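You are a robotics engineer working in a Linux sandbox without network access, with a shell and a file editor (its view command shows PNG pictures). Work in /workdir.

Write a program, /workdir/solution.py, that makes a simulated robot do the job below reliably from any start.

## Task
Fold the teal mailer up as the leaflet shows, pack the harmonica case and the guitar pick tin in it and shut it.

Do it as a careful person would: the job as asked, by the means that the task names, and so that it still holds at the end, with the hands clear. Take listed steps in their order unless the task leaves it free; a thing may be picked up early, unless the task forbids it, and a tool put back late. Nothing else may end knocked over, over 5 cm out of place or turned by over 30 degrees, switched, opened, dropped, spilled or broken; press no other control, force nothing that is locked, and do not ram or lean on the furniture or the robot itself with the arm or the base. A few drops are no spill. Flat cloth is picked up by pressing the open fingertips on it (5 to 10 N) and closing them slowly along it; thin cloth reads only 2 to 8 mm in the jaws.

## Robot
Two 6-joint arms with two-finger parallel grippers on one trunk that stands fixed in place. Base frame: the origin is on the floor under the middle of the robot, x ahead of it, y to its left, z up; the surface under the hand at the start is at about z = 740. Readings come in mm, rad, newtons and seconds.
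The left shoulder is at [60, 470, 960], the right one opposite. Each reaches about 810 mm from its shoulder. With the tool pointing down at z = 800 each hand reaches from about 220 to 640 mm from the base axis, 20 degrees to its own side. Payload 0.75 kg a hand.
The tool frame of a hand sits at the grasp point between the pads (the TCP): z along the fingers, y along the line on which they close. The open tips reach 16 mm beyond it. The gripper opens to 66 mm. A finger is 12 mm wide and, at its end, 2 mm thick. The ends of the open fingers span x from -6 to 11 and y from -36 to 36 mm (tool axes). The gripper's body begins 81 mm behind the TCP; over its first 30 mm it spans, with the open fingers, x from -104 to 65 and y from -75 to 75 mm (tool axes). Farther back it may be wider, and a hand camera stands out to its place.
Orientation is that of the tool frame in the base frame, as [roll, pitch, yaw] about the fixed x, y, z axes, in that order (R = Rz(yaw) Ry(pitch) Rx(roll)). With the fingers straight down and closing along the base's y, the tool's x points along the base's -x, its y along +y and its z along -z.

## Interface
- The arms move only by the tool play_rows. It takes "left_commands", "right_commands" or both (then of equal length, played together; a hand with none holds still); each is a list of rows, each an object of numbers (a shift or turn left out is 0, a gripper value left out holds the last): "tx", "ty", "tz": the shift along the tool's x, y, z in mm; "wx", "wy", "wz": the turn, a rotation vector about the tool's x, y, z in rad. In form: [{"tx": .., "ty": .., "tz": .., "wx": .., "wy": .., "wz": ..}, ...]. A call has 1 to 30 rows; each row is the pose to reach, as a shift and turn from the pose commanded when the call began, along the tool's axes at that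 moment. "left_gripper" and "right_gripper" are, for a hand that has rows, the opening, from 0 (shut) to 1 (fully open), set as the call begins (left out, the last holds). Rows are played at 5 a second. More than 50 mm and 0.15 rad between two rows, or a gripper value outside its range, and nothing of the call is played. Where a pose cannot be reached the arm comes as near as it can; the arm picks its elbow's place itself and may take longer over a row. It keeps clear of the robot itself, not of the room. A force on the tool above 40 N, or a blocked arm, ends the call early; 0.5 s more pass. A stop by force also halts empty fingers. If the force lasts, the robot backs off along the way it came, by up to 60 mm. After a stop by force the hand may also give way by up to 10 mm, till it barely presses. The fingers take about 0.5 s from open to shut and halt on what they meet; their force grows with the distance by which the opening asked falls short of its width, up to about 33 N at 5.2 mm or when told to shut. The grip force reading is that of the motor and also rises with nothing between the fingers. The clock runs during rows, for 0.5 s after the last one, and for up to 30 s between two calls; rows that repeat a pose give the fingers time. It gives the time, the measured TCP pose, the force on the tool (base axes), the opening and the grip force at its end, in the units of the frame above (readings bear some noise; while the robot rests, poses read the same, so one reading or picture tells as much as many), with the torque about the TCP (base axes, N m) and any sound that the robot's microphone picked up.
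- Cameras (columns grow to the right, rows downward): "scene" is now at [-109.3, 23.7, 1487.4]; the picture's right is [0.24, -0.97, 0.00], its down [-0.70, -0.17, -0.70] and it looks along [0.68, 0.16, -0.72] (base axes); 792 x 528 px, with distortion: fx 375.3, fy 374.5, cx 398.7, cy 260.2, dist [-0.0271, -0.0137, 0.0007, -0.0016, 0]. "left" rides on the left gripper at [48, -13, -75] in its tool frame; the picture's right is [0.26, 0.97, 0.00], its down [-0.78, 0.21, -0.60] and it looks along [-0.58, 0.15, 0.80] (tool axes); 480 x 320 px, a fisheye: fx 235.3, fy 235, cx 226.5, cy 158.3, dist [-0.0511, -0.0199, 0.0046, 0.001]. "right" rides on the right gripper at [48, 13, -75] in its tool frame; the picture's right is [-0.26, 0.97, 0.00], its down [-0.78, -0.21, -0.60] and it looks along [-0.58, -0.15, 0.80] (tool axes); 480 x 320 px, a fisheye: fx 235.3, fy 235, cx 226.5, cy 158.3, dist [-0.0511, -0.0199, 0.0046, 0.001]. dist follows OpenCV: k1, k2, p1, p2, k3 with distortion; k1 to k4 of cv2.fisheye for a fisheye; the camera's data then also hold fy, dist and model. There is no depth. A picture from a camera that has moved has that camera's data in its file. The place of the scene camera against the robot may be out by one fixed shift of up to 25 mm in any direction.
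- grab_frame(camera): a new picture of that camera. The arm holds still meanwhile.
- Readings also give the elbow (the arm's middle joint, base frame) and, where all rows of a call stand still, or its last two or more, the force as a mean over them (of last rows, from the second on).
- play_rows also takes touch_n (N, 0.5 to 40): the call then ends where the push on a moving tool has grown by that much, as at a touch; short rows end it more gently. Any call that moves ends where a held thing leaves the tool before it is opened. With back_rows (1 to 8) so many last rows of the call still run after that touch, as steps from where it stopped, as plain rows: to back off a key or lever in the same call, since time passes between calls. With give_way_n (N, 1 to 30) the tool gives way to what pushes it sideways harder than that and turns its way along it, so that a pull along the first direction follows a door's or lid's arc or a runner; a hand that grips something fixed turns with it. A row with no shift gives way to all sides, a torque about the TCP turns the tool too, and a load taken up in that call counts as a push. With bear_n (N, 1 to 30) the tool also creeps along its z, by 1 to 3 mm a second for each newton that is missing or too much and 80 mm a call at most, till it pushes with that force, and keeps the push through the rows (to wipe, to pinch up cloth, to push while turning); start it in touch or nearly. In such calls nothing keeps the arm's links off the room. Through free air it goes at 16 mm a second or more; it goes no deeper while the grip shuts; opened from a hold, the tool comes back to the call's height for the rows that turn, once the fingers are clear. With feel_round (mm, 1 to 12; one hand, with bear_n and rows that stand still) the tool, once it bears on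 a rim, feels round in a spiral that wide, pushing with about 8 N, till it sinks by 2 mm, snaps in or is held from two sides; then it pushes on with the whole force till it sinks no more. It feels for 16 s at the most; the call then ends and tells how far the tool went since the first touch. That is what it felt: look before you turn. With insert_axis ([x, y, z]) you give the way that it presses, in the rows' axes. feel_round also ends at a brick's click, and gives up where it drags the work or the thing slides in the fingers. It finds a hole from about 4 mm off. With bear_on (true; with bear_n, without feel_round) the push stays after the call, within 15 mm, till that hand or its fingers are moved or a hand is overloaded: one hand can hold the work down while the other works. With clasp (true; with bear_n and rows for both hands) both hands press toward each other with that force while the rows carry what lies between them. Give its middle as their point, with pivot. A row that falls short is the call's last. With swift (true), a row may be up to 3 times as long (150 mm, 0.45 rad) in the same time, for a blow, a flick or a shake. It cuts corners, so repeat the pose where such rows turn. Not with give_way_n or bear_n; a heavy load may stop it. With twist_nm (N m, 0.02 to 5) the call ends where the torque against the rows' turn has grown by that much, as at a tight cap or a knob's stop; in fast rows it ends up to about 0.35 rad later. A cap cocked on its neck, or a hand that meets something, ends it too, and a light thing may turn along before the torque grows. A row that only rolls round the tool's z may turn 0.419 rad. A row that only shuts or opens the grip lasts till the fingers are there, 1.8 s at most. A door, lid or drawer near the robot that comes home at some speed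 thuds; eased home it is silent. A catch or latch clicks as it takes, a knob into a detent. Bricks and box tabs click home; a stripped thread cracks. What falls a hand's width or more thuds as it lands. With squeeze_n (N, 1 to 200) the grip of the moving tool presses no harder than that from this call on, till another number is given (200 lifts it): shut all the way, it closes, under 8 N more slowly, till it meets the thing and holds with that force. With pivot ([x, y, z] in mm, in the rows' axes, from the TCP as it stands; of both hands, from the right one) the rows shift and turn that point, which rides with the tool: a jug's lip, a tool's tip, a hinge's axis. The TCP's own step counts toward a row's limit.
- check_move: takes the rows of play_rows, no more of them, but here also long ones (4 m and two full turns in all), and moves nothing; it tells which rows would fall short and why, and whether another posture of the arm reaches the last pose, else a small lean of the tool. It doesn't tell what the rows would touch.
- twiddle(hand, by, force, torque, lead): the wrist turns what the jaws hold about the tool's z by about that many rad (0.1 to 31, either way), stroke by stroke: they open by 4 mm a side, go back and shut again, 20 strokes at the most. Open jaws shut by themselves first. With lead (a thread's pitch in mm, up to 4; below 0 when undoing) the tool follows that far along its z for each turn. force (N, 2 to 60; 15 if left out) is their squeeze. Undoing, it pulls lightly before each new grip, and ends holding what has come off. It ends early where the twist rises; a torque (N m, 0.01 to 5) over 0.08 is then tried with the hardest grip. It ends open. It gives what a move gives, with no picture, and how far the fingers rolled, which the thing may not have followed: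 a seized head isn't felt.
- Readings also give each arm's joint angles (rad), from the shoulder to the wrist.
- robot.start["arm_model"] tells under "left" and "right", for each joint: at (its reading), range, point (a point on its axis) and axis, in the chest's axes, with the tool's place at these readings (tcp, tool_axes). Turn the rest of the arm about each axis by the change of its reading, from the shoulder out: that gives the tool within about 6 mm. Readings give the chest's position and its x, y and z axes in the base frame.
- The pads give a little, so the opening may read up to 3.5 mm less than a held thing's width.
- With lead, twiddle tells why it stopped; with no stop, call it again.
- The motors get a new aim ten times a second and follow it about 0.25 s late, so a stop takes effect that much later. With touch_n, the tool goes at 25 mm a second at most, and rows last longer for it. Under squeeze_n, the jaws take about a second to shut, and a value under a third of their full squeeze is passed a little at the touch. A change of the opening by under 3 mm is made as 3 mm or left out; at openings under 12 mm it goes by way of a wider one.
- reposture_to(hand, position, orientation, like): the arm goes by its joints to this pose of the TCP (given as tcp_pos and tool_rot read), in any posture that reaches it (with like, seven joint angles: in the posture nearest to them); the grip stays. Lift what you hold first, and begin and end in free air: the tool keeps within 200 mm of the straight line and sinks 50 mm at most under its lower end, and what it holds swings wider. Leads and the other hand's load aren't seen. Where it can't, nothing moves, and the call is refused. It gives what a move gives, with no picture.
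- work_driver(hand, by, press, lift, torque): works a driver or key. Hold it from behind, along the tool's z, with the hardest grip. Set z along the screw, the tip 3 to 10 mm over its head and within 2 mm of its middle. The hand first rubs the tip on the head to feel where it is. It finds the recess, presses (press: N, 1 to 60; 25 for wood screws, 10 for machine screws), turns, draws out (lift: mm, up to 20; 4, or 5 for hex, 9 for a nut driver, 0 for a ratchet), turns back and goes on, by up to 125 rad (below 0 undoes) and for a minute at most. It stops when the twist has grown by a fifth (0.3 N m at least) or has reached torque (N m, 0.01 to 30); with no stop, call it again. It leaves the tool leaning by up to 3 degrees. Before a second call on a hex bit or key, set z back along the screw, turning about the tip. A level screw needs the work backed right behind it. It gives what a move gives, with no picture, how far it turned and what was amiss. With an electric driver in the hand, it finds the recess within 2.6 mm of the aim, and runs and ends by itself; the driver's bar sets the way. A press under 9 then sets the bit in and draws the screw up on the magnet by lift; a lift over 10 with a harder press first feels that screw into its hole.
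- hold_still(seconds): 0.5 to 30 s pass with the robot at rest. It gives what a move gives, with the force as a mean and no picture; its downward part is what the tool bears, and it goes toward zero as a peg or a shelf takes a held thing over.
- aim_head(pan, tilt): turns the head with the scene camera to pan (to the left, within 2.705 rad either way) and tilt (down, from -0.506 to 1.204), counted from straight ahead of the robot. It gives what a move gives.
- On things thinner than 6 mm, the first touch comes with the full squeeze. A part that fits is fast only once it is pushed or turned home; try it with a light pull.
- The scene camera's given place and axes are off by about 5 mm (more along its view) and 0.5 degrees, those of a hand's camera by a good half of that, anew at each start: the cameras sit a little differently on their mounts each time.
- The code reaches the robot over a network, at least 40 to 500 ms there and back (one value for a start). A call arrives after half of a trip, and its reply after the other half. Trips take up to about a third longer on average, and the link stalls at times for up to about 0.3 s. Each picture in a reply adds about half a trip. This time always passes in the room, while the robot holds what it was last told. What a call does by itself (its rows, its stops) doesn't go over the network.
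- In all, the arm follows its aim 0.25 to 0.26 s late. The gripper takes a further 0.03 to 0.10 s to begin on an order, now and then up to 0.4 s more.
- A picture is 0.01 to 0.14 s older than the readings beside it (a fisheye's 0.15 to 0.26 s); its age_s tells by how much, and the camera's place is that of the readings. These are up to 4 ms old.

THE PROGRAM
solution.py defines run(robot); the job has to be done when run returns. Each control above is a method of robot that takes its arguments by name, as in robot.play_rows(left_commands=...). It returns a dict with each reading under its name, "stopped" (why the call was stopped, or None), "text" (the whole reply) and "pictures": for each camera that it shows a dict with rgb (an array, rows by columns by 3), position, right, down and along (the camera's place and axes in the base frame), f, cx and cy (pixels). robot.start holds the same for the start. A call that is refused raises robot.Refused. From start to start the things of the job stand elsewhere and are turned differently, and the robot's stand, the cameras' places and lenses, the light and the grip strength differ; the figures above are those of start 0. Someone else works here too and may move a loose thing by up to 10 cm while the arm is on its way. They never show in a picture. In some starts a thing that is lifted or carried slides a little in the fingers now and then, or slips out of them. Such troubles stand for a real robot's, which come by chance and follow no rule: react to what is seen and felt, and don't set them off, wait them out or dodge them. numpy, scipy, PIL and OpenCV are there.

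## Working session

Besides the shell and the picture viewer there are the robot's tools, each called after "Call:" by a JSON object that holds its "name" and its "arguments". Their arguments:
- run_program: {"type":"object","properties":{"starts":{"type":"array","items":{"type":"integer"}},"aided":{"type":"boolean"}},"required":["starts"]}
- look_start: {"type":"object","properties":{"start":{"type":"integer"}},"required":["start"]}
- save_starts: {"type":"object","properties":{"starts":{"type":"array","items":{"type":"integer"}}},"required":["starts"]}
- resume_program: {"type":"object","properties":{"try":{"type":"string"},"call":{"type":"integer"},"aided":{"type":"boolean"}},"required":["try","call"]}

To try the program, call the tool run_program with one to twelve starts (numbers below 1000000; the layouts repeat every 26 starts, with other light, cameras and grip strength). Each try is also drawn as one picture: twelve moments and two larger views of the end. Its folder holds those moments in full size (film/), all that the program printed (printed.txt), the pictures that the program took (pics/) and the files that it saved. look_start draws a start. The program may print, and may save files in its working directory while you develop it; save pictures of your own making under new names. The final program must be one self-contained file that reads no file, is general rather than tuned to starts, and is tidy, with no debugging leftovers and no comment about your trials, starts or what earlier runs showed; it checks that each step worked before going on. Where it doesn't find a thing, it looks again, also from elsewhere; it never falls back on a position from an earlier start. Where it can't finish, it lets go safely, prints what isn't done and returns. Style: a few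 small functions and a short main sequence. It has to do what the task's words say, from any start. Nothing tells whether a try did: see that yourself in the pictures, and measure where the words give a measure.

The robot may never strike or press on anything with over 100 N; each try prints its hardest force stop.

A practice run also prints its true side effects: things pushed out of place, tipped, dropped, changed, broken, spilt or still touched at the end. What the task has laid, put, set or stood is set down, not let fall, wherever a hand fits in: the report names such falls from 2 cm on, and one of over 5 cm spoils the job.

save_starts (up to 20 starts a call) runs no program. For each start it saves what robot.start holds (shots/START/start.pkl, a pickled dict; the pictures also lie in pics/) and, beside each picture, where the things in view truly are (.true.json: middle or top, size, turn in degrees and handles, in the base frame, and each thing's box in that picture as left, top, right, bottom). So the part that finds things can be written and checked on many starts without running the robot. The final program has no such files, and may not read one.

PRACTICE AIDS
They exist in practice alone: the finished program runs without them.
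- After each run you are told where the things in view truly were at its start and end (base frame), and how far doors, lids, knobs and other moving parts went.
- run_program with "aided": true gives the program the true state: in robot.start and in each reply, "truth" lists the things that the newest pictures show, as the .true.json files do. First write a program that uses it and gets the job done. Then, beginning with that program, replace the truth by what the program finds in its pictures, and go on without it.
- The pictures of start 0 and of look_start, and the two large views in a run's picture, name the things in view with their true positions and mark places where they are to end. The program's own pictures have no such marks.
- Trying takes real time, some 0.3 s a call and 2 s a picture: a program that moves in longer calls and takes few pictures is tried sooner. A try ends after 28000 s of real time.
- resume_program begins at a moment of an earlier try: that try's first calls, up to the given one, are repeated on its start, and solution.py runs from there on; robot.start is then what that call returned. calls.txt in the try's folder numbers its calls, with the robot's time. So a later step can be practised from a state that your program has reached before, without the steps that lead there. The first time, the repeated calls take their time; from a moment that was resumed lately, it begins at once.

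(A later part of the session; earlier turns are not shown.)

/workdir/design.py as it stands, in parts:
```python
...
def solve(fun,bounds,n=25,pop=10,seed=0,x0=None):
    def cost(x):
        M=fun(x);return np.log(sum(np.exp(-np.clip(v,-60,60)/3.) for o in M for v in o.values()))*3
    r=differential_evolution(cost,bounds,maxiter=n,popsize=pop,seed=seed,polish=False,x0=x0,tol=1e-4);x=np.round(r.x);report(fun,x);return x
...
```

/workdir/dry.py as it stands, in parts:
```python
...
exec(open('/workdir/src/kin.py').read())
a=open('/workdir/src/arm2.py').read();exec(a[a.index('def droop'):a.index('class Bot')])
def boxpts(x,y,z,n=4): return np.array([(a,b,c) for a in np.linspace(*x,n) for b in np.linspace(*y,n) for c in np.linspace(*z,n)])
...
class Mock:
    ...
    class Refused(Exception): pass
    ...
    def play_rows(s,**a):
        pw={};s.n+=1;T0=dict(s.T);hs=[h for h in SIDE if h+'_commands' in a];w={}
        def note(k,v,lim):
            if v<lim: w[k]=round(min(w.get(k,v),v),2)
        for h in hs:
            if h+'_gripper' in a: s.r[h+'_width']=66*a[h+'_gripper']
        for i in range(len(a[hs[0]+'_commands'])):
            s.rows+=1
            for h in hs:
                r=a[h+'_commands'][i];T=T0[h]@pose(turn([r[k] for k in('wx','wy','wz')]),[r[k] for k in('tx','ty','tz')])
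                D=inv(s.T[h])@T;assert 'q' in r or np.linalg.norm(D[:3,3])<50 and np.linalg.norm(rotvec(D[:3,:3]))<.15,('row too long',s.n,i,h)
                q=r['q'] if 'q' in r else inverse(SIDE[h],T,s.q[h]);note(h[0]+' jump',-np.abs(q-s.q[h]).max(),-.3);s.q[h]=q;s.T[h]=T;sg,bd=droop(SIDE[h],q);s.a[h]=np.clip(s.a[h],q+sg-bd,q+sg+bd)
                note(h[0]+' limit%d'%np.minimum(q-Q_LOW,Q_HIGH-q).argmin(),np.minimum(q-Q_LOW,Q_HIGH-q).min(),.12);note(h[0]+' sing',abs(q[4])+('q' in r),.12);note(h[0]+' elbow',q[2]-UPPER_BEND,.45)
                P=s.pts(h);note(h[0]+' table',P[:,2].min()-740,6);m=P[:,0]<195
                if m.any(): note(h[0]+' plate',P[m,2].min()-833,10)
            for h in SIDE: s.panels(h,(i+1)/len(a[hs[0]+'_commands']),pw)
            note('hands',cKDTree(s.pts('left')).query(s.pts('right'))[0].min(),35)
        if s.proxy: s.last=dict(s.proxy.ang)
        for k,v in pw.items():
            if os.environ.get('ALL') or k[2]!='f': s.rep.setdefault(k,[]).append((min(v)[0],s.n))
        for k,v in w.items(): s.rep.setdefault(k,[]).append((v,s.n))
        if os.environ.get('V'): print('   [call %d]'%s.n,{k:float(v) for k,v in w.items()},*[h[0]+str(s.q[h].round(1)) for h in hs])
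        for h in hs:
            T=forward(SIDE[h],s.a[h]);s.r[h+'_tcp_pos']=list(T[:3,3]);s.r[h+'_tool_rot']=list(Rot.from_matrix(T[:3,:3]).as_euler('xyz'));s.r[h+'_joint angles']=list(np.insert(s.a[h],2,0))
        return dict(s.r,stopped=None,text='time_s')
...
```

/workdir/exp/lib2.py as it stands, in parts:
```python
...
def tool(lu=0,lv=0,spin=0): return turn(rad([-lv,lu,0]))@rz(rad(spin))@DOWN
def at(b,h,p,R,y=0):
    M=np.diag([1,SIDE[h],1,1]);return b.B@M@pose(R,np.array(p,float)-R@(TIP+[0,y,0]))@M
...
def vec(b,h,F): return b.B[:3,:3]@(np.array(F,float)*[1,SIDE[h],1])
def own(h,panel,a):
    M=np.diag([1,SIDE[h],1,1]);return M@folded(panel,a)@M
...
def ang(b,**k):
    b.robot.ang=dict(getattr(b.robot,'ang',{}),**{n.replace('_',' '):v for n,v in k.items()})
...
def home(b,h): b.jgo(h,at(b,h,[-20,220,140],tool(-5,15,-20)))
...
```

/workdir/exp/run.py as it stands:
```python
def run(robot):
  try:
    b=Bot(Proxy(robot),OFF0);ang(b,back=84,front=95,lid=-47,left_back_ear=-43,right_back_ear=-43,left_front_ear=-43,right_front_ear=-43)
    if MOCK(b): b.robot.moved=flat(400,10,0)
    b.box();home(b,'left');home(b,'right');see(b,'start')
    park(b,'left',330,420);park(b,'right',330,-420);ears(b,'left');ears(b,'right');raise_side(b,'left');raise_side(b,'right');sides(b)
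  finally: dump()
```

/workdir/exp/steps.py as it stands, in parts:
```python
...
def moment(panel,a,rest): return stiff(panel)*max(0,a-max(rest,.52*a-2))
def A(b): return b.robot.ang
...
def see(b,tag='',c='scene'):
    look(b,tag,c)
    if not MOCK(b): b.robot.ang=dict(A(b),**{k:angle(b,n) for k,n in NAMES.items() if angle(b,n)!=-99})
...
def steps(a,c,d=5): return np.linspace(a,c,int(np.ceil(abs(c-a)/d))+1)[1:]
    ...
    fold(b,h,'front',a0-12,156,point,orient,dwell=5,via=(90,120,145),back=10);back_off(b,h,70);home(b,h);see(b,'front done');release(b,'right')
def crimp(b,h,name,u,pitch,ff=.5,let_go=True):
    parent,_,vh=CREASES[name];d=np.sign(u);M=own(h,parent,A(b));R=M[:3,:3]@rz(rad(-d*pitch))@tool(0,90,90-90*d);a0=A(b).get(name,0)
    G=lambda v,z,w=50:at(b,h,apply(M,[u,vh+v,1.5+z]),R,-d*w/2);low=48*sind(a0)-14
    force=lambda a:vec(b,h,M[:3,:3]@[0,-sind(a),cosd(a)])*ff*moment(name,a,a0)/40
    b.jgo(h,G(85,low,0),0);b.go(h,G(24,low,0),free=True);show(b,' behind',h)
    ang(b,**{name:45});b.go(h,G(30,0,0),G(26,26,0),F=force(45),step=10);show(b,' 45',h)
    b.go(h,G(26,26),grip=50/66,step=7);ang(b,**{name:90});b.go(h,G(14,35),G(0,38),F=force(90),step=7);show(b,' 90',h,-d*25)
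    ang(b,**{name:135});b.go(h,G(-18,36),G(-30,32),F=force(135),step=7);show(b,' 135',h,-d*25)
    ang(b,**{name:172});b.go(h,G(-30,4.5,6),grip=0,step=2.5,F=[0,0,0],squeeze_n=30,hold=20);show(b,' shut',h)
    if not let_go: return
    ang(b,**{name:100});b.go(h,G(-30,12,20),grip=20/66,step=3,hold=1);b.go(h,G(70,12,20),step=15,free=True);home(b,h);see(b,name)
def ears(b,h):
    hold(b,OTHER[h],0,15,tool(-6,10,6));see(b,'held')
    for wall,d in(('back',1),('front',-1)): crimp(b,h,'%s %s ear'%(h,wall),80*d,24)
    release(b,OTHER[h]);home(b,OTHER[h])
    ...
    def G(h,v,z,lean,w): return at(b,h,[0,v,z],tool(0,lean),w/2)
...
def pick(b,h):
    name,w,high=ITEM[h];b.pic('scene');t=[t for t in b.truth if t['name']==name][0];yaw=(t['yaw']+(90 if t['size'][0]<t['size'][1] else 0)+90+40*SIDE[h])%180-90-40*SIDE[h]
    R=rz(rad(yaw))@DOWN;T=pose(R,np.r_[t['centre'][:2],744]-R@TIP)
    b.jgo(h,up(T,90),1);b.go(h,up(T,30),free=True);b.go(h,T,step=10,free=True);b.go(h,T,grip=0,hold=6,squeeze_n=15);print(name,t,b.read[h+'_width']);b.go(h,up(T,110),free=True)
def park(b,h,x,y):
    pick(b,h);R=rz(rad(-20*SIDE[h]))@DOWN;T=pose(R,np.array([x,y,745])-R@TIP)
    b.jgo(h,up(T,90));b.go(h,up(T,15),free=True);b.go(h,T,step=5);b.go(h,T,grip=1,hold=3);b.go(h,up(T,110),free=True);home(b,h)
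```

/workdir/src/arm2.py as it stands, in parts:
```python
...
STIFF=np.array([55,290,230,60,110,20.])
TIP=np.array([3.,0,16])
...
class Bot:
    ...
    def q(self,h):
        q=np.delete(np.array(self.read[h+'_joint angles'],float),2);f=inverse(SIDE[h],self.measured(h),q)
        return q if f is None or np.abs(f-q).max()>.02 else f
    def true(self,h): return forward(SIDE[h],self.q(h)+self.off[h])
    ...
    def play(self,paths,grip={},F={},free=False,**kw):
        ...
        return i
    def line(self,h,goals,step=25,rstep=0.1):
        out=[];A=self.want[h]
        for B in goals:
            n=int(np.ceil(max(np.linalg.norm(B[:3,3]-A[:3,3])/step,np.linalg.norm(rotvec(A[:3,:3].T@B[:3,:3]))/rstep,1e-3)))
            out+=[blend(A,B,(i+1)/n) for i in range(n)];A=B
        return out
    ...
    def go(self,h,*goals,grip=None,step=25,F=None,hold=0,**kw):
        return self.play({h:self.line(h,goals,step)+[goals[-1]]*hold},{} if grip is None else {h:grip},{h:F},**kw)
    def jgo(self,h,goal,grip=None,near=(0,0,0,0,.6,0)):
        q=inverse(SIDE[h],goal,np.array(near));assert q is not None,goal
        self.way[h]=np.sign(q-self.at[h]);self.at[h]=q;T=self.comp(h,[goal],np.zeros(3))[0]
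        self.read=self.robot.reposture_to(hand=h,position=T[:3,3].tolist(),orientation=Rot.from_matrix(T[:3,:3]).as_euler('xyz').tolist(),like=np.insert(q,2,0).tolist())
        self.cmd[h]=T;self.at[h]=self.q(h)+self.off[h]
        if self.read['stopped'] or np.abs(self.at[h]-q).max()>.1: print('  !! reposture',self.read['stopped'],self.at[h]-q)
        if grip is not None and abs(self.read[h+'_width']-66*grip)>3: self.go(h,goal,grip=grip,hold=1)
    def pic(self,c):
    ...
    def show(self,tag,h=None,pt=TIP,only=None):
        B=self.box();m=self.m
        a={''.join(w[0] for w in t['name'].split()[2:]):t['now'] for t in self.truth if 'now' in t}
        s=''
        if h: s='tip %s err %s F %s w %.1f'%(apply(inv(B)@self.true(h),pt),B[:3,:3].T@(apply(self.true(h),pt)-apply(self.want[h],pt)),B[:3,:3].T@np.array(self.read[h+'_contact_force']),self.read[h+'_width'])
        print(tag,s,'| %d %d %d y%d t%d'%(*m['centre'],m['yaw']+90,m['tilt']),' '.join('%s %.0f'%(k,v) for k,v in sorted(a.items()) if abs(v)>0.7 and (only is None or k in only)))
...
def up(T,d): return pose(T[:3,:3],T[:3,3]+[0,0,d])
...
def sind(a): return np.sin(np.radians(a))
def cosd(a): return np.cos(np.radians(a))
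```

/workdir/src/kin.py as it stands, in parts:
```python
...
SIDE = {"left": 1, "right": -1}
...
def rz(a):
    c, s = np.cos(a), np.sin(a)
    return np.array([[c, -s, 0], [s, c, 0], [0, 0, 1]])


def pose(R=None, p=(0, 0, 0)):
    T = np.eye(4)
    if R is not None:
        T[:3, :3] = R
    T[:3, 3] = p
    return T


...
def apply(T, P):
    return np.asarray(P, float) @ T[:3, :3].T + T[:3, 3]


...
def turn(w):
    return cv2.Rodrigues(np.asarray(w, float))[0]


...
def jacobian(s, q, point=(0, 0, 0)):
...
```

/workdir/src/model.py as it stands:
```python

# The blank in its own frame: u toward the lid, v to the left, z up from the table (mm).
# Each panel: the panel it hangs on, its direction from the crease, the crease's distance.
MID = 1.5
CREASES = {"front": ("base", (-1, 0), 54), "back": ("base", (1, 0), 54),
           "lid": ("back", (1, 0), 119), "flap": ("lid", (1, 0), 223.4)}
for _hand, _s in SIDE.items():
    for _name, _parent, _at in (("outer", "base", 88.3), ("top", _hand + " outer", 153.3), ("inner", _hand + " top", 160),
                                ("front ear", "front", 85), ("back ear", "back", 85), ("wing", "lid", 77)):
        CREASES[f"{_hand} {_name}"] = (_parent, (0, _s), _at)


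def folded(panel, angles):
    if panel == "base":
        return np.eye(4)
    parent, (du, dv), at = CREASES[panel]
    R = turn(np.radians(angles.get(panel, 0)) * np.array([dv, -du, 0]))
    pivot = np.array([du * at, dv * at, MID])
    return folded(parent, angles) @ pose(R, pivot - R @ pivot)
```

Call:
{"name": "resume_program", "arguments": {"try": "030_start0", "call": 99, "aided": true}}

```text
start 0: the program crashed; ended at 245 s after 47 calls; force stops 0; side effects: parcel is still touched; picture: runs/033_start0/film.png
truly, at the start (base frame, mm): teal mailer middle [358.0, 16.0, 741.0], turned -89.0 degrees; harmonica case middle [367.0, 301.0, 751.0], turned -97.0 degrees; teal mailer inside top [362.0, 16.0, 743.0], turned -89.0 degrees; guitar pick tin middle [395.0, -320.0, 749.0], turned -50.0 degrees; teal mailer right inner wall middle [362.0, -176.0, 741.0], turned to 0.0 degrees (shut 90.0, open 0.0); teal mailer right wall top middle [361.0, -141.0, 741.0], turned to 0.0 degrees (shut 90.0, open 0.0); teal mailer left wall top middle [355.0, 173.0, 741.0], turned to 0.0 degrees (shut 90.0, open 0.0); teal mailer left outer wall middle [356.0, 137.0, 741.0], turned to -0.0 degrees (shut 90.0, open 0.0); teal mailer left front ear middle [271.0, 123.0, 741.0], turned to -0.0 degrees (shut 90.0, open 0.0); teal mailer left inner wall middle [354.0, 208.0, 741.0], turned to 0.0 degrees (shut 90.0, open 0.0); teal mailer right outer wall middle [361.0, -105.0, 741.0], turned to -0.0 degrees (shut 90.0, open 0.0); teal mailer right back ear middle [445.0, -91.0, 741.0], turned to 0.0 degrees (shut 90.0, open 0.0); teal mailer left back ear middle [441.0, 127.0, 741.0], turned to 0.0 degrees (shut 90.0, open 0.0); teal mailer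 right front ear middle [275.0, -94.0, 741.0], turned to -0.0 degrees (shut 90.0, open 0.0); teal mailer front wall middle [272.0, 14.0, 741.0], turned to 0.0 degrees (shut 90.0, open 0.0); teal mailer back wall middle [445.0, 18.0, 741.0], turned to -0.0 degrees (shut 90.0, open 0.0)
truly, at the end (base frame, mm): teal mailer middle [412.0, 12.0, 741.0], turned -96.0 degrees; harmonica case middle [329.0, 420.0, 751.0], turned -110.0 degrees; teal mailer inside top [416.0, 11.0, 743.0], turned -96.0 degrees; guitar pick tin middle [330.0, -418.0, 751.0], turned -70.0 degrees; teal mailer left back ear middle [500.0, 91.0, 772.0], turned to -82.5 degrees (shut 90.0, open 0.0); teal mailer back wall middle [467.0, 6.0, 774.0], turned to 88.3 degrees (shut 90.0, open 0.0); teal mailer front wall middle [358.0, 17.0, 774.0], turned to 89.2 degrees (shut 90.0, open 0.0); teal mailer left outer wall middle [425.0, 132.0, 742.0], turned to 0.1 degrees (shut 90.0, open 0.0); teal mailer left lid wing middle [518.0, 102.0, 841.0], turned to -1.3 degrees (shut 90.0, open 0.0); teal mailer left wall top middle [429.0, 168.0, 742.0], turned to 0.8 degrees (shut 90.0, open 0.0); teal mailer left inner wall middle [433.0, 203.0, 742.0], turned to -0.0 degrees (shut 90.0, open 0.0); teal mailer right outer wall middle [399.0, -109.0, 742.0], turned to 0.2 degrees (shut 90.0, open 0.0); teal mailer right front ear middle [336.0, -87.0, 772.0], turned to -26.6 degrees (shut 90.0, open 0.0); teal mailer left front ear middle [359.0, 124.0, 772.0], turned to -26.6 degrees (shut 90.0, open 0.0); teal mailer lid middle [507.0, 2.0, 841.0], turned to -46.5 degrees (shut 90.0, open 0.0); teal mailer right wall top middle [395.0, -144.0, 742.0], turned to 0.2 degrees (shut 90.0, open 0.0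)
truly, parts that move: teal mailer right inner wall turns from 90 (shut) to 0 (open) degrees: 0 at the start, 0 to 0 on the way, -0 at the end; teal mailer right wall top turns from 90 (shut) to 0 (open) degrees: 0 at the start, 0 to 0.2 on the way, 0.2 at the end; teal mailer left wall top turns from 90 (shut) to 0 (open) degrees: 0 at the start, 0 to 0.9 on the way, 0.8 at the end; teal mailer left outer wall turns from 90 (shut) to 0 (open) degrees: -0 at the start, -0 to 0.2 on the way, 0.1 at the end; teal mailer left front ear turns from 90 (shut) to 0 (open) degrees: -0 at the start, -26.6 to -0 on the way, -26.6 at the end; teal mailer left inner wall turns from 90 (shut) to 0 (open) degrees: 0 at the start, 0 to 0 on the way, -0 at the end; teal mailer right outer wall turns from 90 (shut) to 0 (open) degrees: -0 at the start, -0 to 0.2 on the way, 0.2 at the end; teal mailer right back ear turns from 90 (shut) to 0 (open) degrees: 0 at the start, -43.4 to 0 on the way, -43.4 at the end



































































































































































































































































































































































































































































































































































































































































































































































































































































































































































































































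Traceback (most recent call last):
  File "solution.py", line 402, in run
    park(b,'left',330,420);park(b,'right',330,-420);ears(b,'left');ears(b,'right');raise_side(b,'left');raise_side(b,'right');sides(b)
                                                    ~~~~^^^^^^^^^^
  File "solution.py", line 362, in ears
    for wall,d in(('back',1),('front',-1)): crimp(b,h,'%s %s ear'%(h,wall),80*d,24)
                                            ~~~~~^^^^^^^^^^^^^^^^^^^^^^^^^^^^^^^^^^
  File "solution.py", line 359, in crimp
    ang(b,**{name:100});b.go(h,G(-30,12,20),grip=20/66,step=3,hold=1);b.go(h,G(70,12,20),step=15,free=True);home(b,h);see(b,name)
                                                                      ~~~~^^^^^^^^^^^^^^^^^^^^^^^^^^^^^^^^^
  File "solution.py", line 202, in go
    return self.play({h:self.line(h,goals,step)+[goals[-1]]*hold},{} if grip is None else {h:grip},{h:F},**kw)
           ~~~~~~~~~^^^^^^^^^^^^^^^^^^^^^^^^^^^^^^^^^^^^^^^^^^^^^^^^^^^^^^^^^^^^^^^^^^^^^^^^^^^^^^^^^^^^^^^^^^
  File "solution.py", line 176, in play
    if r['stopped']: raise RuntimeError(r['stopped'])
                     ^^^^^^^^^^^^^^^^^^^^^^^^^^^^^^^^
RuntimeError: stopped in row 3 (left hand): the held thing left the tool; the commanded pose is now the measured one
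```

```bash
cd /workdir && ./last | cut -c1-200 | grep -v "^  File\|^    "
```

```text
/workdir/runs/033_start0
start  | 411 11 741 y-6 t0 lbe -43 lfe -27 llw -1 lwt 1 rbe -43 rfe -27
harmonica case {'name': 'harmonica case', 'centre': [367.0, 301.0, 751.0], 'size': [40.0, 108.0, 22.0], 'yaw': -97.0, 'tilt': 0, 'foot_top_z': [740.0, 762.0]} 39.8
guitar pick tin {'name': 'guitar pick tin', 'centre': [395.0, -320.0, 749.0], 'size': [46.0, 72.0, 18.0], 'yaw': -50.0, 'tilt': 0, 'foot_top_z': [740.0, 758.0]} 45.2
held  | 412 12 741 y-6 t0 bw 84 fw 89 l -47 lbe -43 lfe -27 lwt 1 rfe -27
 behind tip [101.4 107.4  19.1] err [-2.  -1.6 -3.4] F [-3.4  1.4  3. ] w 16.4 | 412 12 741 y-6 t0 bw 83 fw 89 l -47 lbe -62 lfe -27 llw -1 lwt 1 rfe -27
 45 tip [ 28.1 108.1  29.9] err [-2.7 -2.9 -0.2] F [ 4.5 -0.5 -3.6] w 0.0 | 412 12 741 y-6 t0 bw 84 fw 89 l -47 lbe -44 lfe -27 llw -1 lwt 1 rfe -27
 90 tip [21.  88.6 29.4] err [ 2.1  3.6 -1.8] F [-3.   4.   1.9] w 49.5 | 412 12 741 y-6 t0 bw 84 fw 89 l -46 lbe -85 lfe -27 llw -1 lwt 1 rfe -27
 135 tip [29.6 58.4 32.9] err [4.7 3.4 2.3] F [-2.7  2.   1.7] w 49.5 | 412 12 741 y-6 t0 bw 89 fw 89 l -46 lbe -140 lfe -27 llw -1 lwt 1 rfe -27
 shut tip [65.2 65.1 31.1] err [10.1 10.1  3.6] F [-1.8  4.   4.1] w 18.7 | 412 12 741 y-6 t0 bw 86 fw 89 l -49 lbe -140 lfe -27 llw -1 lwt 1 rfe -27
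Traceback (most recent call last):
RuntimeError: stopped in row 3 (left hand): the held thing left the tool; the commanded pose is now the measured one
```

```bash
cd /workdir && python3 - <<'E'
s=open('src/arm2.py').read()
s=s.replace("if grip is not None and abs(self.read[h+'_width']-66*grip)>3: self.go(h,goal,grip=grip,hold=1)","""if grip is not None and abs(self.read[h+'_width']-66*grip)>2: self.grip(h,66*grip)
    def grip(self,h,w,squeeze=200):
        self.read=self.robot.play_rows(**{h+'_commands':[{'tz':0.}],h+'_gripper':w/66},squeeze_n=squeeze)""")
open('src/arm2.py','w').write(s)
s=open('exp/steps.py').read()
s=s.replace("low=48*sind(a0)-14","low=48*sind(a0)-20").replace("b.go(h,G(30,0,0),G(26,26,0),F=force(45),step=10)","b.go(h,G(24,low/2,0),G(28,0,0),G(26,26,0),F=force(45),step=10)")
s=s.replace("b.go(h,T,grip=0,hold=6,squeeze_n=15);print(name,t,b.read[h+'_width'])","b.grip(h,0,15);print(name,b.read[h+'_width'])").replace("b.go(h,T,grip=1,hold=3);b.go(h,up(T,110)","b.grip(h,66);b.go(h,up(T,110)")
s=s.replace("grip=0,step=2.5,F=[0,0,0],squeeze_n=30,hold=20)","grip=0,step=7,F=[0,0,0],hold=22)")
open('exp/steps.py','w').write(s)
s=open('dry.py').read()
s=s.replace("T=T0[h]@pose(turn([r[k] for k in('wx','wy','wz')]),[r[k] for k in('tx','ty','tz')])","T=T0[h]@pose(turn([r.get(k,0) for k in('wx','wy','wz')]),[r.get(k,0) for k in('tx','ty','tz')])")
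open('dry.py','w').write(s)
s=open('/workdir/exp/run.py').read()
s=s.replace("park(b,'left',330,420);park(b,'right',330,-420);","b.grip('left',0);b.grip('right',0);")
open('/workdir/exp/run.py','w').write(s)
E
./mk src/kin.py src/model.py src/arm2.py exp/lib2.py exp/steps.py exp/run.py; grep -n "" runs/033_start0/calls.txt | sed -n 126,134p
```

```text
126:126 207.6 s play_rows
127:127 208.9 s play_rows
128:128 211.6 s play_rows
129:129 213.4 s play_rows
130:130 214.9 s reposture_to
131:131 216.9 s reposture_to
132:132 218.1 s play_rows
133:133 219.7 s play_rows
134:134 221.1 s play_rows
```

Call:
{"name": "resume_program", "arguments": {"try": "033_start0", "call": 130, "aided": true}}

```text
start 0: the program crashed; ended at 317 s after 56 calls; force stops 0; side effects: parcel is still touched; picture: runs/034_start0/film.png
truly, at the start (base frame, mm): teal mailer middle [358.0, 16.0, 741.0], turned -89.0 degrees; harmonica case middle [367.0, 301.0, 751.0], turned -97.0 degrees; teal mailer inside top [362.0, 16.0, 743.0], turned -89.0 degrees; guitar pick tin middle [395.0, -320.0, 749.0], turned -50.0 degrees; teal mailer right inner wall middle [362.0, -176.0, 741.0], turned to 0.0 degrees (shut 90.0, open 0.0); teal mailer right wall top middle [361.0, -141.0, 741.0], turned to 0.0 degrees (shut 90.0, open 0.0); teal mailer left wall top middle [355.0, 173.0, 741.0], turned to 0.0 degrees (shut 90.0, open 0.0); teal mailer left outer wall middle [356.0, 137.0, 741.0], turned to -0.0 degrees (shut 90.0, open 0.0); teal mailer left front ear middle [271.0, 123.0, 741.0], turned to -0.0 degrees (shut 90.0, open 0.0); teal mailer left inner wall middle [354.0, 208.0, 741.0], turned to 0.0 degrees (shut 90.0, open 0.0); teal mailer right outer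 wall middle [361.0, -105.0, 741.0], turned to -0.0 degrees (shut 90.0, open 0.0); teal mailer right back ear middle [445.0, -91.0, 741.0], turned to 0.0 degrees (shut 90.0, open 0.0); teal mailer left back ear middle [441.0, 127.0, 741.0], turned to 0.0 degrees (shut 90.0, open 0.0); teal mailer right front ear middle [275.0, -94.0, 741.0], turned to -0.0 degrees (shut 90.0, open 0.0); teal mailer front wall middle [272.0, 14.0, 741.0], turned to 0.0 degrees (shut 90.0, open 0.0); teal mailer back wall middle [445.0, 18.0, 741.0], turned to -0.0 degrees (shut 90.0, open 0.0)
truly, at the end (base frame, mm): teal mailer middle [394.0, 31.0, 741.0], turned -109.0 degrees; harmonica case middle [329.0, 420.0, 751.0], turned -110.0 degrees; teal mailer inside top [398.0, 30.0, 743.0], turned -109.0 degrees; guitar pick tin middle [330.0, -418.0, 751.0], turned -70.0 degrees; teal mailer front wall middle [342.0, 48.0, 774.0], turned to 89.1 degrees (shut 90.0, open 0.0); teal mailer back wall middle [446.0, 13.0, 774.0], turned to 88.8 degrees (shut 90.0, open 0.0); teal mailer left outer wall middle [433.0, 146.0, 742.0], turned to 0.0 degrees (shut 90.0, open 0.0); teal mailer left front ear middle [379.0, 151.0, 773.0], turned to 4.2 degrees (shut 90.0, open 0.0); teal mailer left back ear middle [478.0, 117.0, 773.0], turned to 5.6 degrees (shut 90.0, open 0.0); teal mailer lid middle [483.0, 1.0, 842.0], turned to -46.8 degrees (shut 90.0, open 0.0); teal mailer left wall top middle [444.0, 179.0, 742.0], turned to 0.7 degrees (shut 90.0, open 0.0); teal mailer right back ear middle [409.0, -89.0, 773.0], turned to 4.9 degrees (shut 90.0, open 0.0); teal mailer right front ear middle [300.0, -51.0, 772.0], turned to -19.7 degrees (shut 90.0, open 0.0); teal mailer right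 outer wall middle [355.0, -84.0, 742.0], turned to 0.0 degrees (shut 90.0, open 0.0); teal mailer left lid wing middle [515.0, 96.0, 842.0], turned to 1.2 degrees (shut 90.0, open 0.0); teal mailer right inner wall middle [332.0, -151.0, 742.0], turned to -0.0 degrees (shut 90.0, open 0.0)
truly, parts that move: teal mailer right inner wall turns from 90 (shut) to 0 (open) degrees: 0 at the start, 0 to 0 on the way, -0 at the end; teal mailer right wall top turns from 90 (shut) to 0 (open) degrees: 0 at the start, 0 to 0.2 on the way, 0.2 at the end; teal mailer left wall top turns from 90 (shut) to 0 (open) degrees: 0 at the start, 0 to 0.9 on the way, 0.7 at the end; teal mailer left outer wall turns from 90 (shut) to 0 (open) degrees: -0 at the start, -0 to 0.2 on the way, 0 at the end; teal mailer left front ear turns from 90 (shut) to 0 (open) degrees: -0 at the start, -26.6 to 27.8 on the way, 4.2 at the end; teal mailer left inner wall turns from 90 (shut) to 0 (open) degrees: 0 at the start, 0 to 0 on the way, 0 at the end; teal mailer right outer wall turns from 90 (shut) to 0 (open) degrees: -0 at the start, -0 to 0.2 on the way, 0 at the end; teal mailer right back ear turns from 90 (shut) to 0 (open) degrees: 0 at the start, -43.4 to 29 on the way, 4.9 at the end






























































































































































































































































































































































































































































































































































































































































































































































































































































































































































































































































































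Traceback (most recent call last):
  File "solution.py", line 404, in run
    b.grip('left',0);b.grip('right',0);ears(b,'left');ears(b,'right');raise_side(b,'left');raise_side(b,'right');sides(b)
                                                      ~~~~^^^^^^^^^^^
  File "solution.py", line 364, in ears
    for wall,d in(('back',1),('front',-1)): crimp(b,h,'%s %s ear'%(h,wall),80*d,24)
                                            ~~~~~^^^^^^^^^^^^^^^^^^^^^^^^^^^^^^^^^^
  File "solution.py", line 355, in crimp
    b.jgo(h,G(85,low,0),0);b.go(h,G(24,low,0),free=True);show(b,' behind',h)
    ~~~~~^^^^^^^^^^^^^^^^^
  File "solution.py", line 206, in jgo
    self.read=self.robot.reposture_to(hand=h,position=T[:3,3].tolist(),orientation=Rot.from_matrix(T[:3,:3]).as_euler('xyz').tolist(),like=np.insert(q,2,0).tolist())
              ~~~~~~~~~~~~~~~~~~~~~~~^^^^^^^^^^^^^^^^^^^^^^^^^^^^^^^^^^^^^^^^^^^^^^^^^^^^^^^^^^^^^^^^^^^^^^^^^^^^^^^^^^^^^^^^^^^^^^^^^^^^^^^^^^^^^^^^^^^^^^^^^^^^^^^^
Refused: it found no way there; nothing moved
```

```bash
cd /workdir && ./last | cut -c1-200 | grep -v "^  File\|^    "
```

```text
/workdir/runs/034_start0
start  | 411 11 741 y-6 t0 lbe -43 lfe -27 llw -1 lwt 1 rbe -43 rfe -27
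held  | 412 11 741 y-6 t0 bw 84 fw 89 l -47 lbe -43 lfe -27 lwt 1 rfe -27
 behind tip [106.6 106.7  18.8] err [-2.8 -2.3 -3.1] F [-5.6  0.4  3. ] w 0.0 | 412 11 741 y-6 t0 bw 84 fw 89 l -47 lbe -43 lfe -27 llw -1 lwt 1 rfe -27
 45 tip [ 37.  116.9  31. ] err [5.2 5.8 0.9] F [ 8.6 -0.2 -3.8] w 0.0 | 411 11 741 y-6 t0 bw 95 fw 89 l -47 lbe 29 lfe -27 llw -1 lwt 1 rfe -27
 90 tip [46.4 98.9 30.9] err [16.6 16.2 -0.4] F [-0.1  6.8  1.2] w 49.9 | 407 12 741 y-2 t0 bw 94 fw 89 l -46 lbe 38 lfe -27 llw -1 lwt 1 rfe -27
 135 tip [58.1 74.9 31.6] err [24.4 22.6  1. ] F [2.1 7.7 3.4] w 49.5 | 407 12 741 y-2 t0 bw 97 fw 89 l -47 lbe 21 lfe -27 llw -1 lwt 1 rfe -27
 shut tip [67.9 60.3 26. ] err [ 6.   8.  -1.5] F [-1.1  1.2 -0.1] w 0.0 | 408 11 741 y-3 t0 bw 91 fw 89 l -44 lbe 16 lfe -27 llw 1 lwt 1 rfe -27
left back ear  | 406 12 741 y-2 t0 bw 88 fw 89 l -47 lbe 6 lfe -26 llw 1 rfe -27
 behind tip [-96.7 110.3  26.6] err [-0.8  1.3 -0.2] F [-1.   1.2  1.6] w 0.0 | 406 12 741 y-2 t0 bw 88 fw 89 l -47 lbe 6 lfe -26 lwt 1 rfe -27
 45 tip [-40.9 110.5  26.4] err [-9.5 -0.9 -1.6] F [-8.1  4.7  5.5] w 0.0 | 407 11 741 y-3 t0 bw 88 fw 95 l -47 lbe 6 lfe 28 lwt 1 rfe -27
 90 tip [-50.3  90.5  24.6] err [-3.8  3.8 -3.6] F [-12.6  12.    7.9] w 48.8 | 420 3 741 y-12 t0 bw 86 fw 98 l -47 lbe 6 lfe 18 rfe -26
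 135 tip [-51.4  90.4  24.1] err [10.8 32.3 -4. ] F [-16.5  22.5  11. ] w 49.1 | 428 -6 741 y-17 t0 bw 86 fw 98 l -47 lbe 6 lfe 18 rfe -26
 shut tip [-61.1  90.1  23.8] err [25.9 35.9 -3.7] F [ 4.4 12.9  1. ] w 0.0 | 425 -6 741 y-15 t0 bw 86 fw 77 l -47 lbe 6 lfe 23 rfe -27
left front ear  | 393 35 741 y-16 t0 bw 84 fw 89 l -46 lbe 6 lfe 4 rbe -43 rfe -20
held  | 397 30 741 y-16 t0 bw 83 fw 89 l -46 lbe 6 lfe 4 llw 1 rbe -43 rfe -20
 behind tip [ 107.2 -109.4   19.8] err [-2.4 -0.4 -1.2] F [-2.2 -2.2  3.1] w 0.0 | 397 30 741 y-16 t0 bw 83 fw 89 l -46 lbe 6 lfe 4 rbe -43
 45 tip [  41.9 -115.9   31. ] err [10.6 -4.9  0.6] F [ 5.4  1.  -4.7] w 0.0 | 397 30 741 y-16 t0 bw 95 fw 89 l -46 lbe 6 lfe 4 rbe 27 rfe -20
 90 tip [ 55.5 -90.5  30.2] err [ 25.  -10.   -1.6] F [ 2.7 -9.1  1.4] w 49.5 | 391 29 741 y-20 t0 bw 95 fw 89 l -45 lbe 6 lfe 4 rbe 28
 135 tip [ 64.3 -67.3  28.1] err [ 32.  -14.1  -3. ] F [  1.4 -14.8   3.4] w 49.9 | 393 31 741 y-19 t0 bw 96 fw 89 l -45 lbe 6 lfe 4 rbe 21 rfe -20
 shut tip [ 69.9 -59.4  23. ] err [10.2 -6.  -4.5] F [-0.6 -4.   0.4] w 0.0 | 395 31 741 y-18 t0 bw 92 fw 89 l -43 lbe 6 lfe 4 rbe 18 rfe -20 rlw 2
right back ear  | 394 31 741 y-19 t0 bw 89 fw 89 l -47 lbe 6 lfe 4 llw 1 rbe 5 rfe -20
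Traceback (most recent call last):
Refused: it found no way there; nothing moved
```

```bash
cd /workdir
python3 - <<'E'
s=open('src/arm2.py').read()
s=s.replace("    def line(self,h,goals","""    def lag(self,h): return apply(self.want[h],TIP)-apply(self.true(h),TIP)
    def insist(self,h,tol=3,limit=8,n=3):
        for i in range(n):
            if np.linalg.norm(self.lag(h))<tol: break
            J=jacobian(SIDE[h],self.q(h),TIP)[:3];F=self.F[h]+.8*np.linalg.solve(J/STIFF@J.T/1000,self.lag(h))
            self.go(h,self.want[h],F=F*min(1,limit/np.linalg.norm(F)),hold=1)
    def line(self,h,goals""")
open('src/arm2.py','w').write(s)
s=open('exp/steps.py').read()
i=s.index('def crimp(');j=s.index('def ears(')
s=s[:i]+'''def crimp(b,h,name,u,pitch,rise=10,ff=.8,let_go=True):
    parent,_,vh=CREASES[name];d=np.sign(u);M=own(h,parent,A(b));R=M[:3,:3]@rz(rad(-d*pitch))@tool(0,90,90-90*d);a0=A(b).get(name,0)
    G=lambda v,z,w=50,up=rise:at(b,h,apply(M,[u+d*up,vh+v,1.5+z]),R,-d*w/2);low=48*sind(a0)-20
    force=lambda a:vec(b,h,M[:3,:3]@[0,-sind(a),cosd(a)])*ff*moment(name,a,a0)/40
    b.jgo(h,G(85,low,0,rise),0);b.go(h,G(26,low,0,0),free=True);show(b,' behind',h)
    As=steps(0,80,8);ang(b,**{name:80});P=b.line(h,[G(28,low/2,0,0),G(34,-8,0,0)],10)
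    b.play({h:P+[G(38*cosd(a),38*sind(a),0,rise*a/80) for a in As]},F={h:[force(0)*k/len(P) for k in range(len(P))]+[force(a) for a in As]});show(b,' 80',h);b.insist(h);show(b,' 80+',h)
    b.go(h,G(8,37),grip=50/66,step=9,hold=1);b.insist(h);show(b,' open',h,-d*25)
    ang(b,**{name:135});b.go(h,G(-18,36),G(-30,32),F=force(135)*.6,step=7);show(b,' 135',h,-d*25)
    ang(b,**{name:172});b.go(h,G(-30,4.5,6),grip=0,step=9,F=[0,0,0],hold=22);show(b,' shut',h)
    if not let_go: return
    ang(b,**{name:100});b.grip(h,22);b.go(h,G(70,12,20),step=15,free=True);home(b,h);see(b,name)
'''+s[j:]
s=s.replace("80*d,24)","71*d,30)")
open('exp/steps.py','w').write(s)
E
./dr exp/run.py
```

```text
REP l table: 14-15(2.01)
REP l rail/l wing: 17-20(-1)
REP r table: 44-45(4.02)
REP r rail/r wing: 47-50(-1)
REP hands: 126-137(28.52)
REP marks start:5 held:12 left_back_ear:22 left_front_ear:33 held:42 right_back_ear:52 right_front_ear:63 held:72 side_up:84 side_raised:92 held:98 side_up:110 side_raised:118 upright:125 over:127 half:130 down:132 shut:134 sides_done:139
ok 139 calls 1314 rows
```

Call:
{"name": "resume_program", "arguments": {"try": "033_start0", "call": 130, "aided": true}}

```text
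start 0: the program ran to its end; ended at 475 s after 145 calls; force stops 0; side effects: none; picture: runs/035_start0/film.png
truly, at the start (base frame, mm): teal mailer middle [358.0, 16.0, 741.0], turned -89.0 degrees; harmonica case middle [367.0, 301.0, 751.0], turned -97.0 degrees; teal mailer inside top [362.0, 16.0, 743.0], turned -89.0 degrees; guitar pick tin middle [395.0, -320.0, 749.0], turned -50.0 degrees; teal mailer right inner wall middle [362.0, -176.0, 741.0], turned to 0.0 degrees (shut 90.0, open 0.0); teal mailer right wall top middle [361.0, -141.0, 741.0], turned to 0.0 degrees (shut 90.0, open 0.0); teal mailer left wall top middle [355.0, 173.0, 741.0], turned to 0.0 degrees (shut 90.0, open 0.0); teal mailer left outer wall middle [356.0, 137.0, 741.0], turned to -0.0 degrees (shut 90.0, open 0.0); teal mailer left front ear middle [271.0, 123.0, 741.0], turned to -0.0 degrees (shut 90.0, open 0.0); teal mailer left inner wall middle [354.0, 208.0, 741.0], turned to 0.0 degrees (shut 90.0, open 0.0); teal mailer right outer wall middle [361.0, -105.0, 741.0], turned to -0.0 degrees (shut 90.0, open 0.0); teal mailer right back ear middle [445.0, -91.0, 741.0], turned to 0.0 degrees (shut 90.0, open 0.0); teal mailer left back ear middle [441.0, 127.0, 741.0], turned to 0.0 degrees (shut 90.0, open 0.0); teal mailer right front ear middle [275.0, -94.0, 741.0], turned to -0.0 degrees (shut 90.0, open 0.0); teal mailer front wall middle [272.0, 14.0, 741.0], turned to 0.0 degrees (shut 90.0, open 0.0); teal mailer back wall middle [445.0, 18.0, 741.0], turned to -0.0 degrees (shut 90.0, open 0.0)
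truly, at the end (base frame, mm): teal mailer middle [408.0, 78.0, 770.0], turned -117.0 degrees; harmonica case middle [329.0, 420.0, 751.0], turned -110.0 degrees; teal mailer inside top [412.0, 76.0, 769.0], turned -117.0 degrees; guitar pick tin middle [330.0, -418.0, 751.0], turned -70.0 degrees; teal mailer left front ear middle [433.0, 183.0, 825.0], turned to 35.0 degrees (shut 90.0, open 0.0); teal mailer left inner wall middle [504.0, 215.0, 809.0], turned to 6.6 degrees (shut 90.0, open 0.0); teal mailer left wall top middle [484.0, 213.0, 781.0], turned to 57.1 degrees (shut 90.0, open 0.0); teal mailer left outer wall middle [465.0, 185.0, 774.0], turned to 8.9 degrees (shut 90.0, open 0.0); teal mailer right inner wall middle [388.0, -67.0, 846.0], turned to -9.9 degrees (shut 90.0, open 0.0); teal mailer front wall middle [374.0, 96.0, 829.0], turned to 72.0 degrees (shut 90.0, open 0.0); teal mailer right wall top middle [385.0, -42.0, 822.0], turned to -3.2 degrees (shut 90.0, open 0.0); teal mailer left back ear middle [513.0, 142.0, 770.0], turned to 38.1 degrees (shut 90.0, open 0.0); teal mailer right outer wall middle [377.0, -20.0, 795.0], turned to 64.5 degrees (shut 90.0, open 0.0); teal mailer right back ear middle [424.0, -25.0, 778.0], turned to 88.5 degrees (shut 90.0, open 0.0); teal mailer right lid wing middle [500.0, -81.0, 764.0], turned to 0.6 degrees (shut 90.0, open 0.0); teal mailer right front ear middle [357.0, 10.0, 822.0], turned to 90.8 degrees (shut 90.0, open 0.0)
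truly, parts that move: teal mailer right inner wall turns from 90 (shut) to 0 (open) degrees: 0 at the start, -30.9 to 22 on the way, -9.9 at the end; teal mailer right wall top turns from 90 (shut) to 0 (open) degrees: 0 at the start, -32.2 to 39.7 on the way, -3.2 at the end; teal mailer left wall top turns from 90 (shut) to 0 (open) degrees: 0 at the start, 0 to 106 on the way, 57.1 at the end; teal mailer left outer wall turns from 90 (shut) to 0 (open) degrees: -0 at the start, -0.1 to 44 on the way, 8.9 at the end; teal mailer left front ear turns from 90 (shut) to 0 (open) degrees: -0 at the start, -26.6 to 87.2 on the way, 35 at the end; teal mailer left inner wall turns from 90 (shut) to 0 (open) degrees: 0 at the start, 0 to 20.9 on the way, 6.6 at the end; teal mailer right outer wall turns from 90 (shut) to 0 (open) degrees: -0 at the start, -0 to 121 on the way, 64.5 at the end; teal mailer right back ear turns from 90 (shut) to 0 (open) degrees: 0 at the start, -43.4 to 158.2 on the way, 88.5 at the end
be 38 lfe 39 liw 7 low 9 lwt 57 rbe 158 rfe 160 riw -31 row 119 rwt -28
 tip [-11.4  76.5  16.4] err [ -8.4 -10.1  -3.7] F [ 0.5 -1.   2.1] w 29.6 | 416 18 741 y-7 t0 bw 52 fw 53 lbe 38 lfe 39 liw 7 low 9 lwt 57 rbe 158 rfe 160 riw -31 row 119 rwt -28
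 tip [ -2.  -86.8  31.5] err [-2.1  8.5 11.5] F [-5.8 -9.8 17.8] w 30.4 | 416 18 741 y-7 t0 bw 52 fw 53 lbe 38 lfe 39 liw 7 low 9 lwt 57 rbe 158 rfe 160 riw -31 row 119 rwt -28
shut  | 416 18 741 y-7 t0 bw 48 fw 49 lbe 38 lfe 39 liw 7 low 9 lwt 57 rbe 134 rfe 137 riw -15 row 112 rwt -24
 tip [-6.8 77.8 16. ] err [-6.8 -6.2 -4.4] F [-2.4  2.7  1.3] w 0.0 | 416 18 741 y-7 t0 bw 48 fw 49 lbe 38 lfe 39 liw 7 low 9 lwt 57 rbe 134 rfe 137 riw -15 row 112 rwt -24
 tip [ -2.9 -76.6  40.1] err [-2.9 12.8 20.2] F [-2.3 -4.6 25.5] w 10.9 | 416 18 741 y-7 t0 bw 48 fw 49 lbe 38 lfe 39 liw 7 low 9 lwt 57 rbe 134 rfe 137 riw -15 row 112 rwt -24
sides done  | 408 78 770 y-27 t32 fw 72 lbe 38 lfe 35 liw 7 low 9 lwt 57 rbe 88 rfe 91 riw -10 row 64 rwt -3
```

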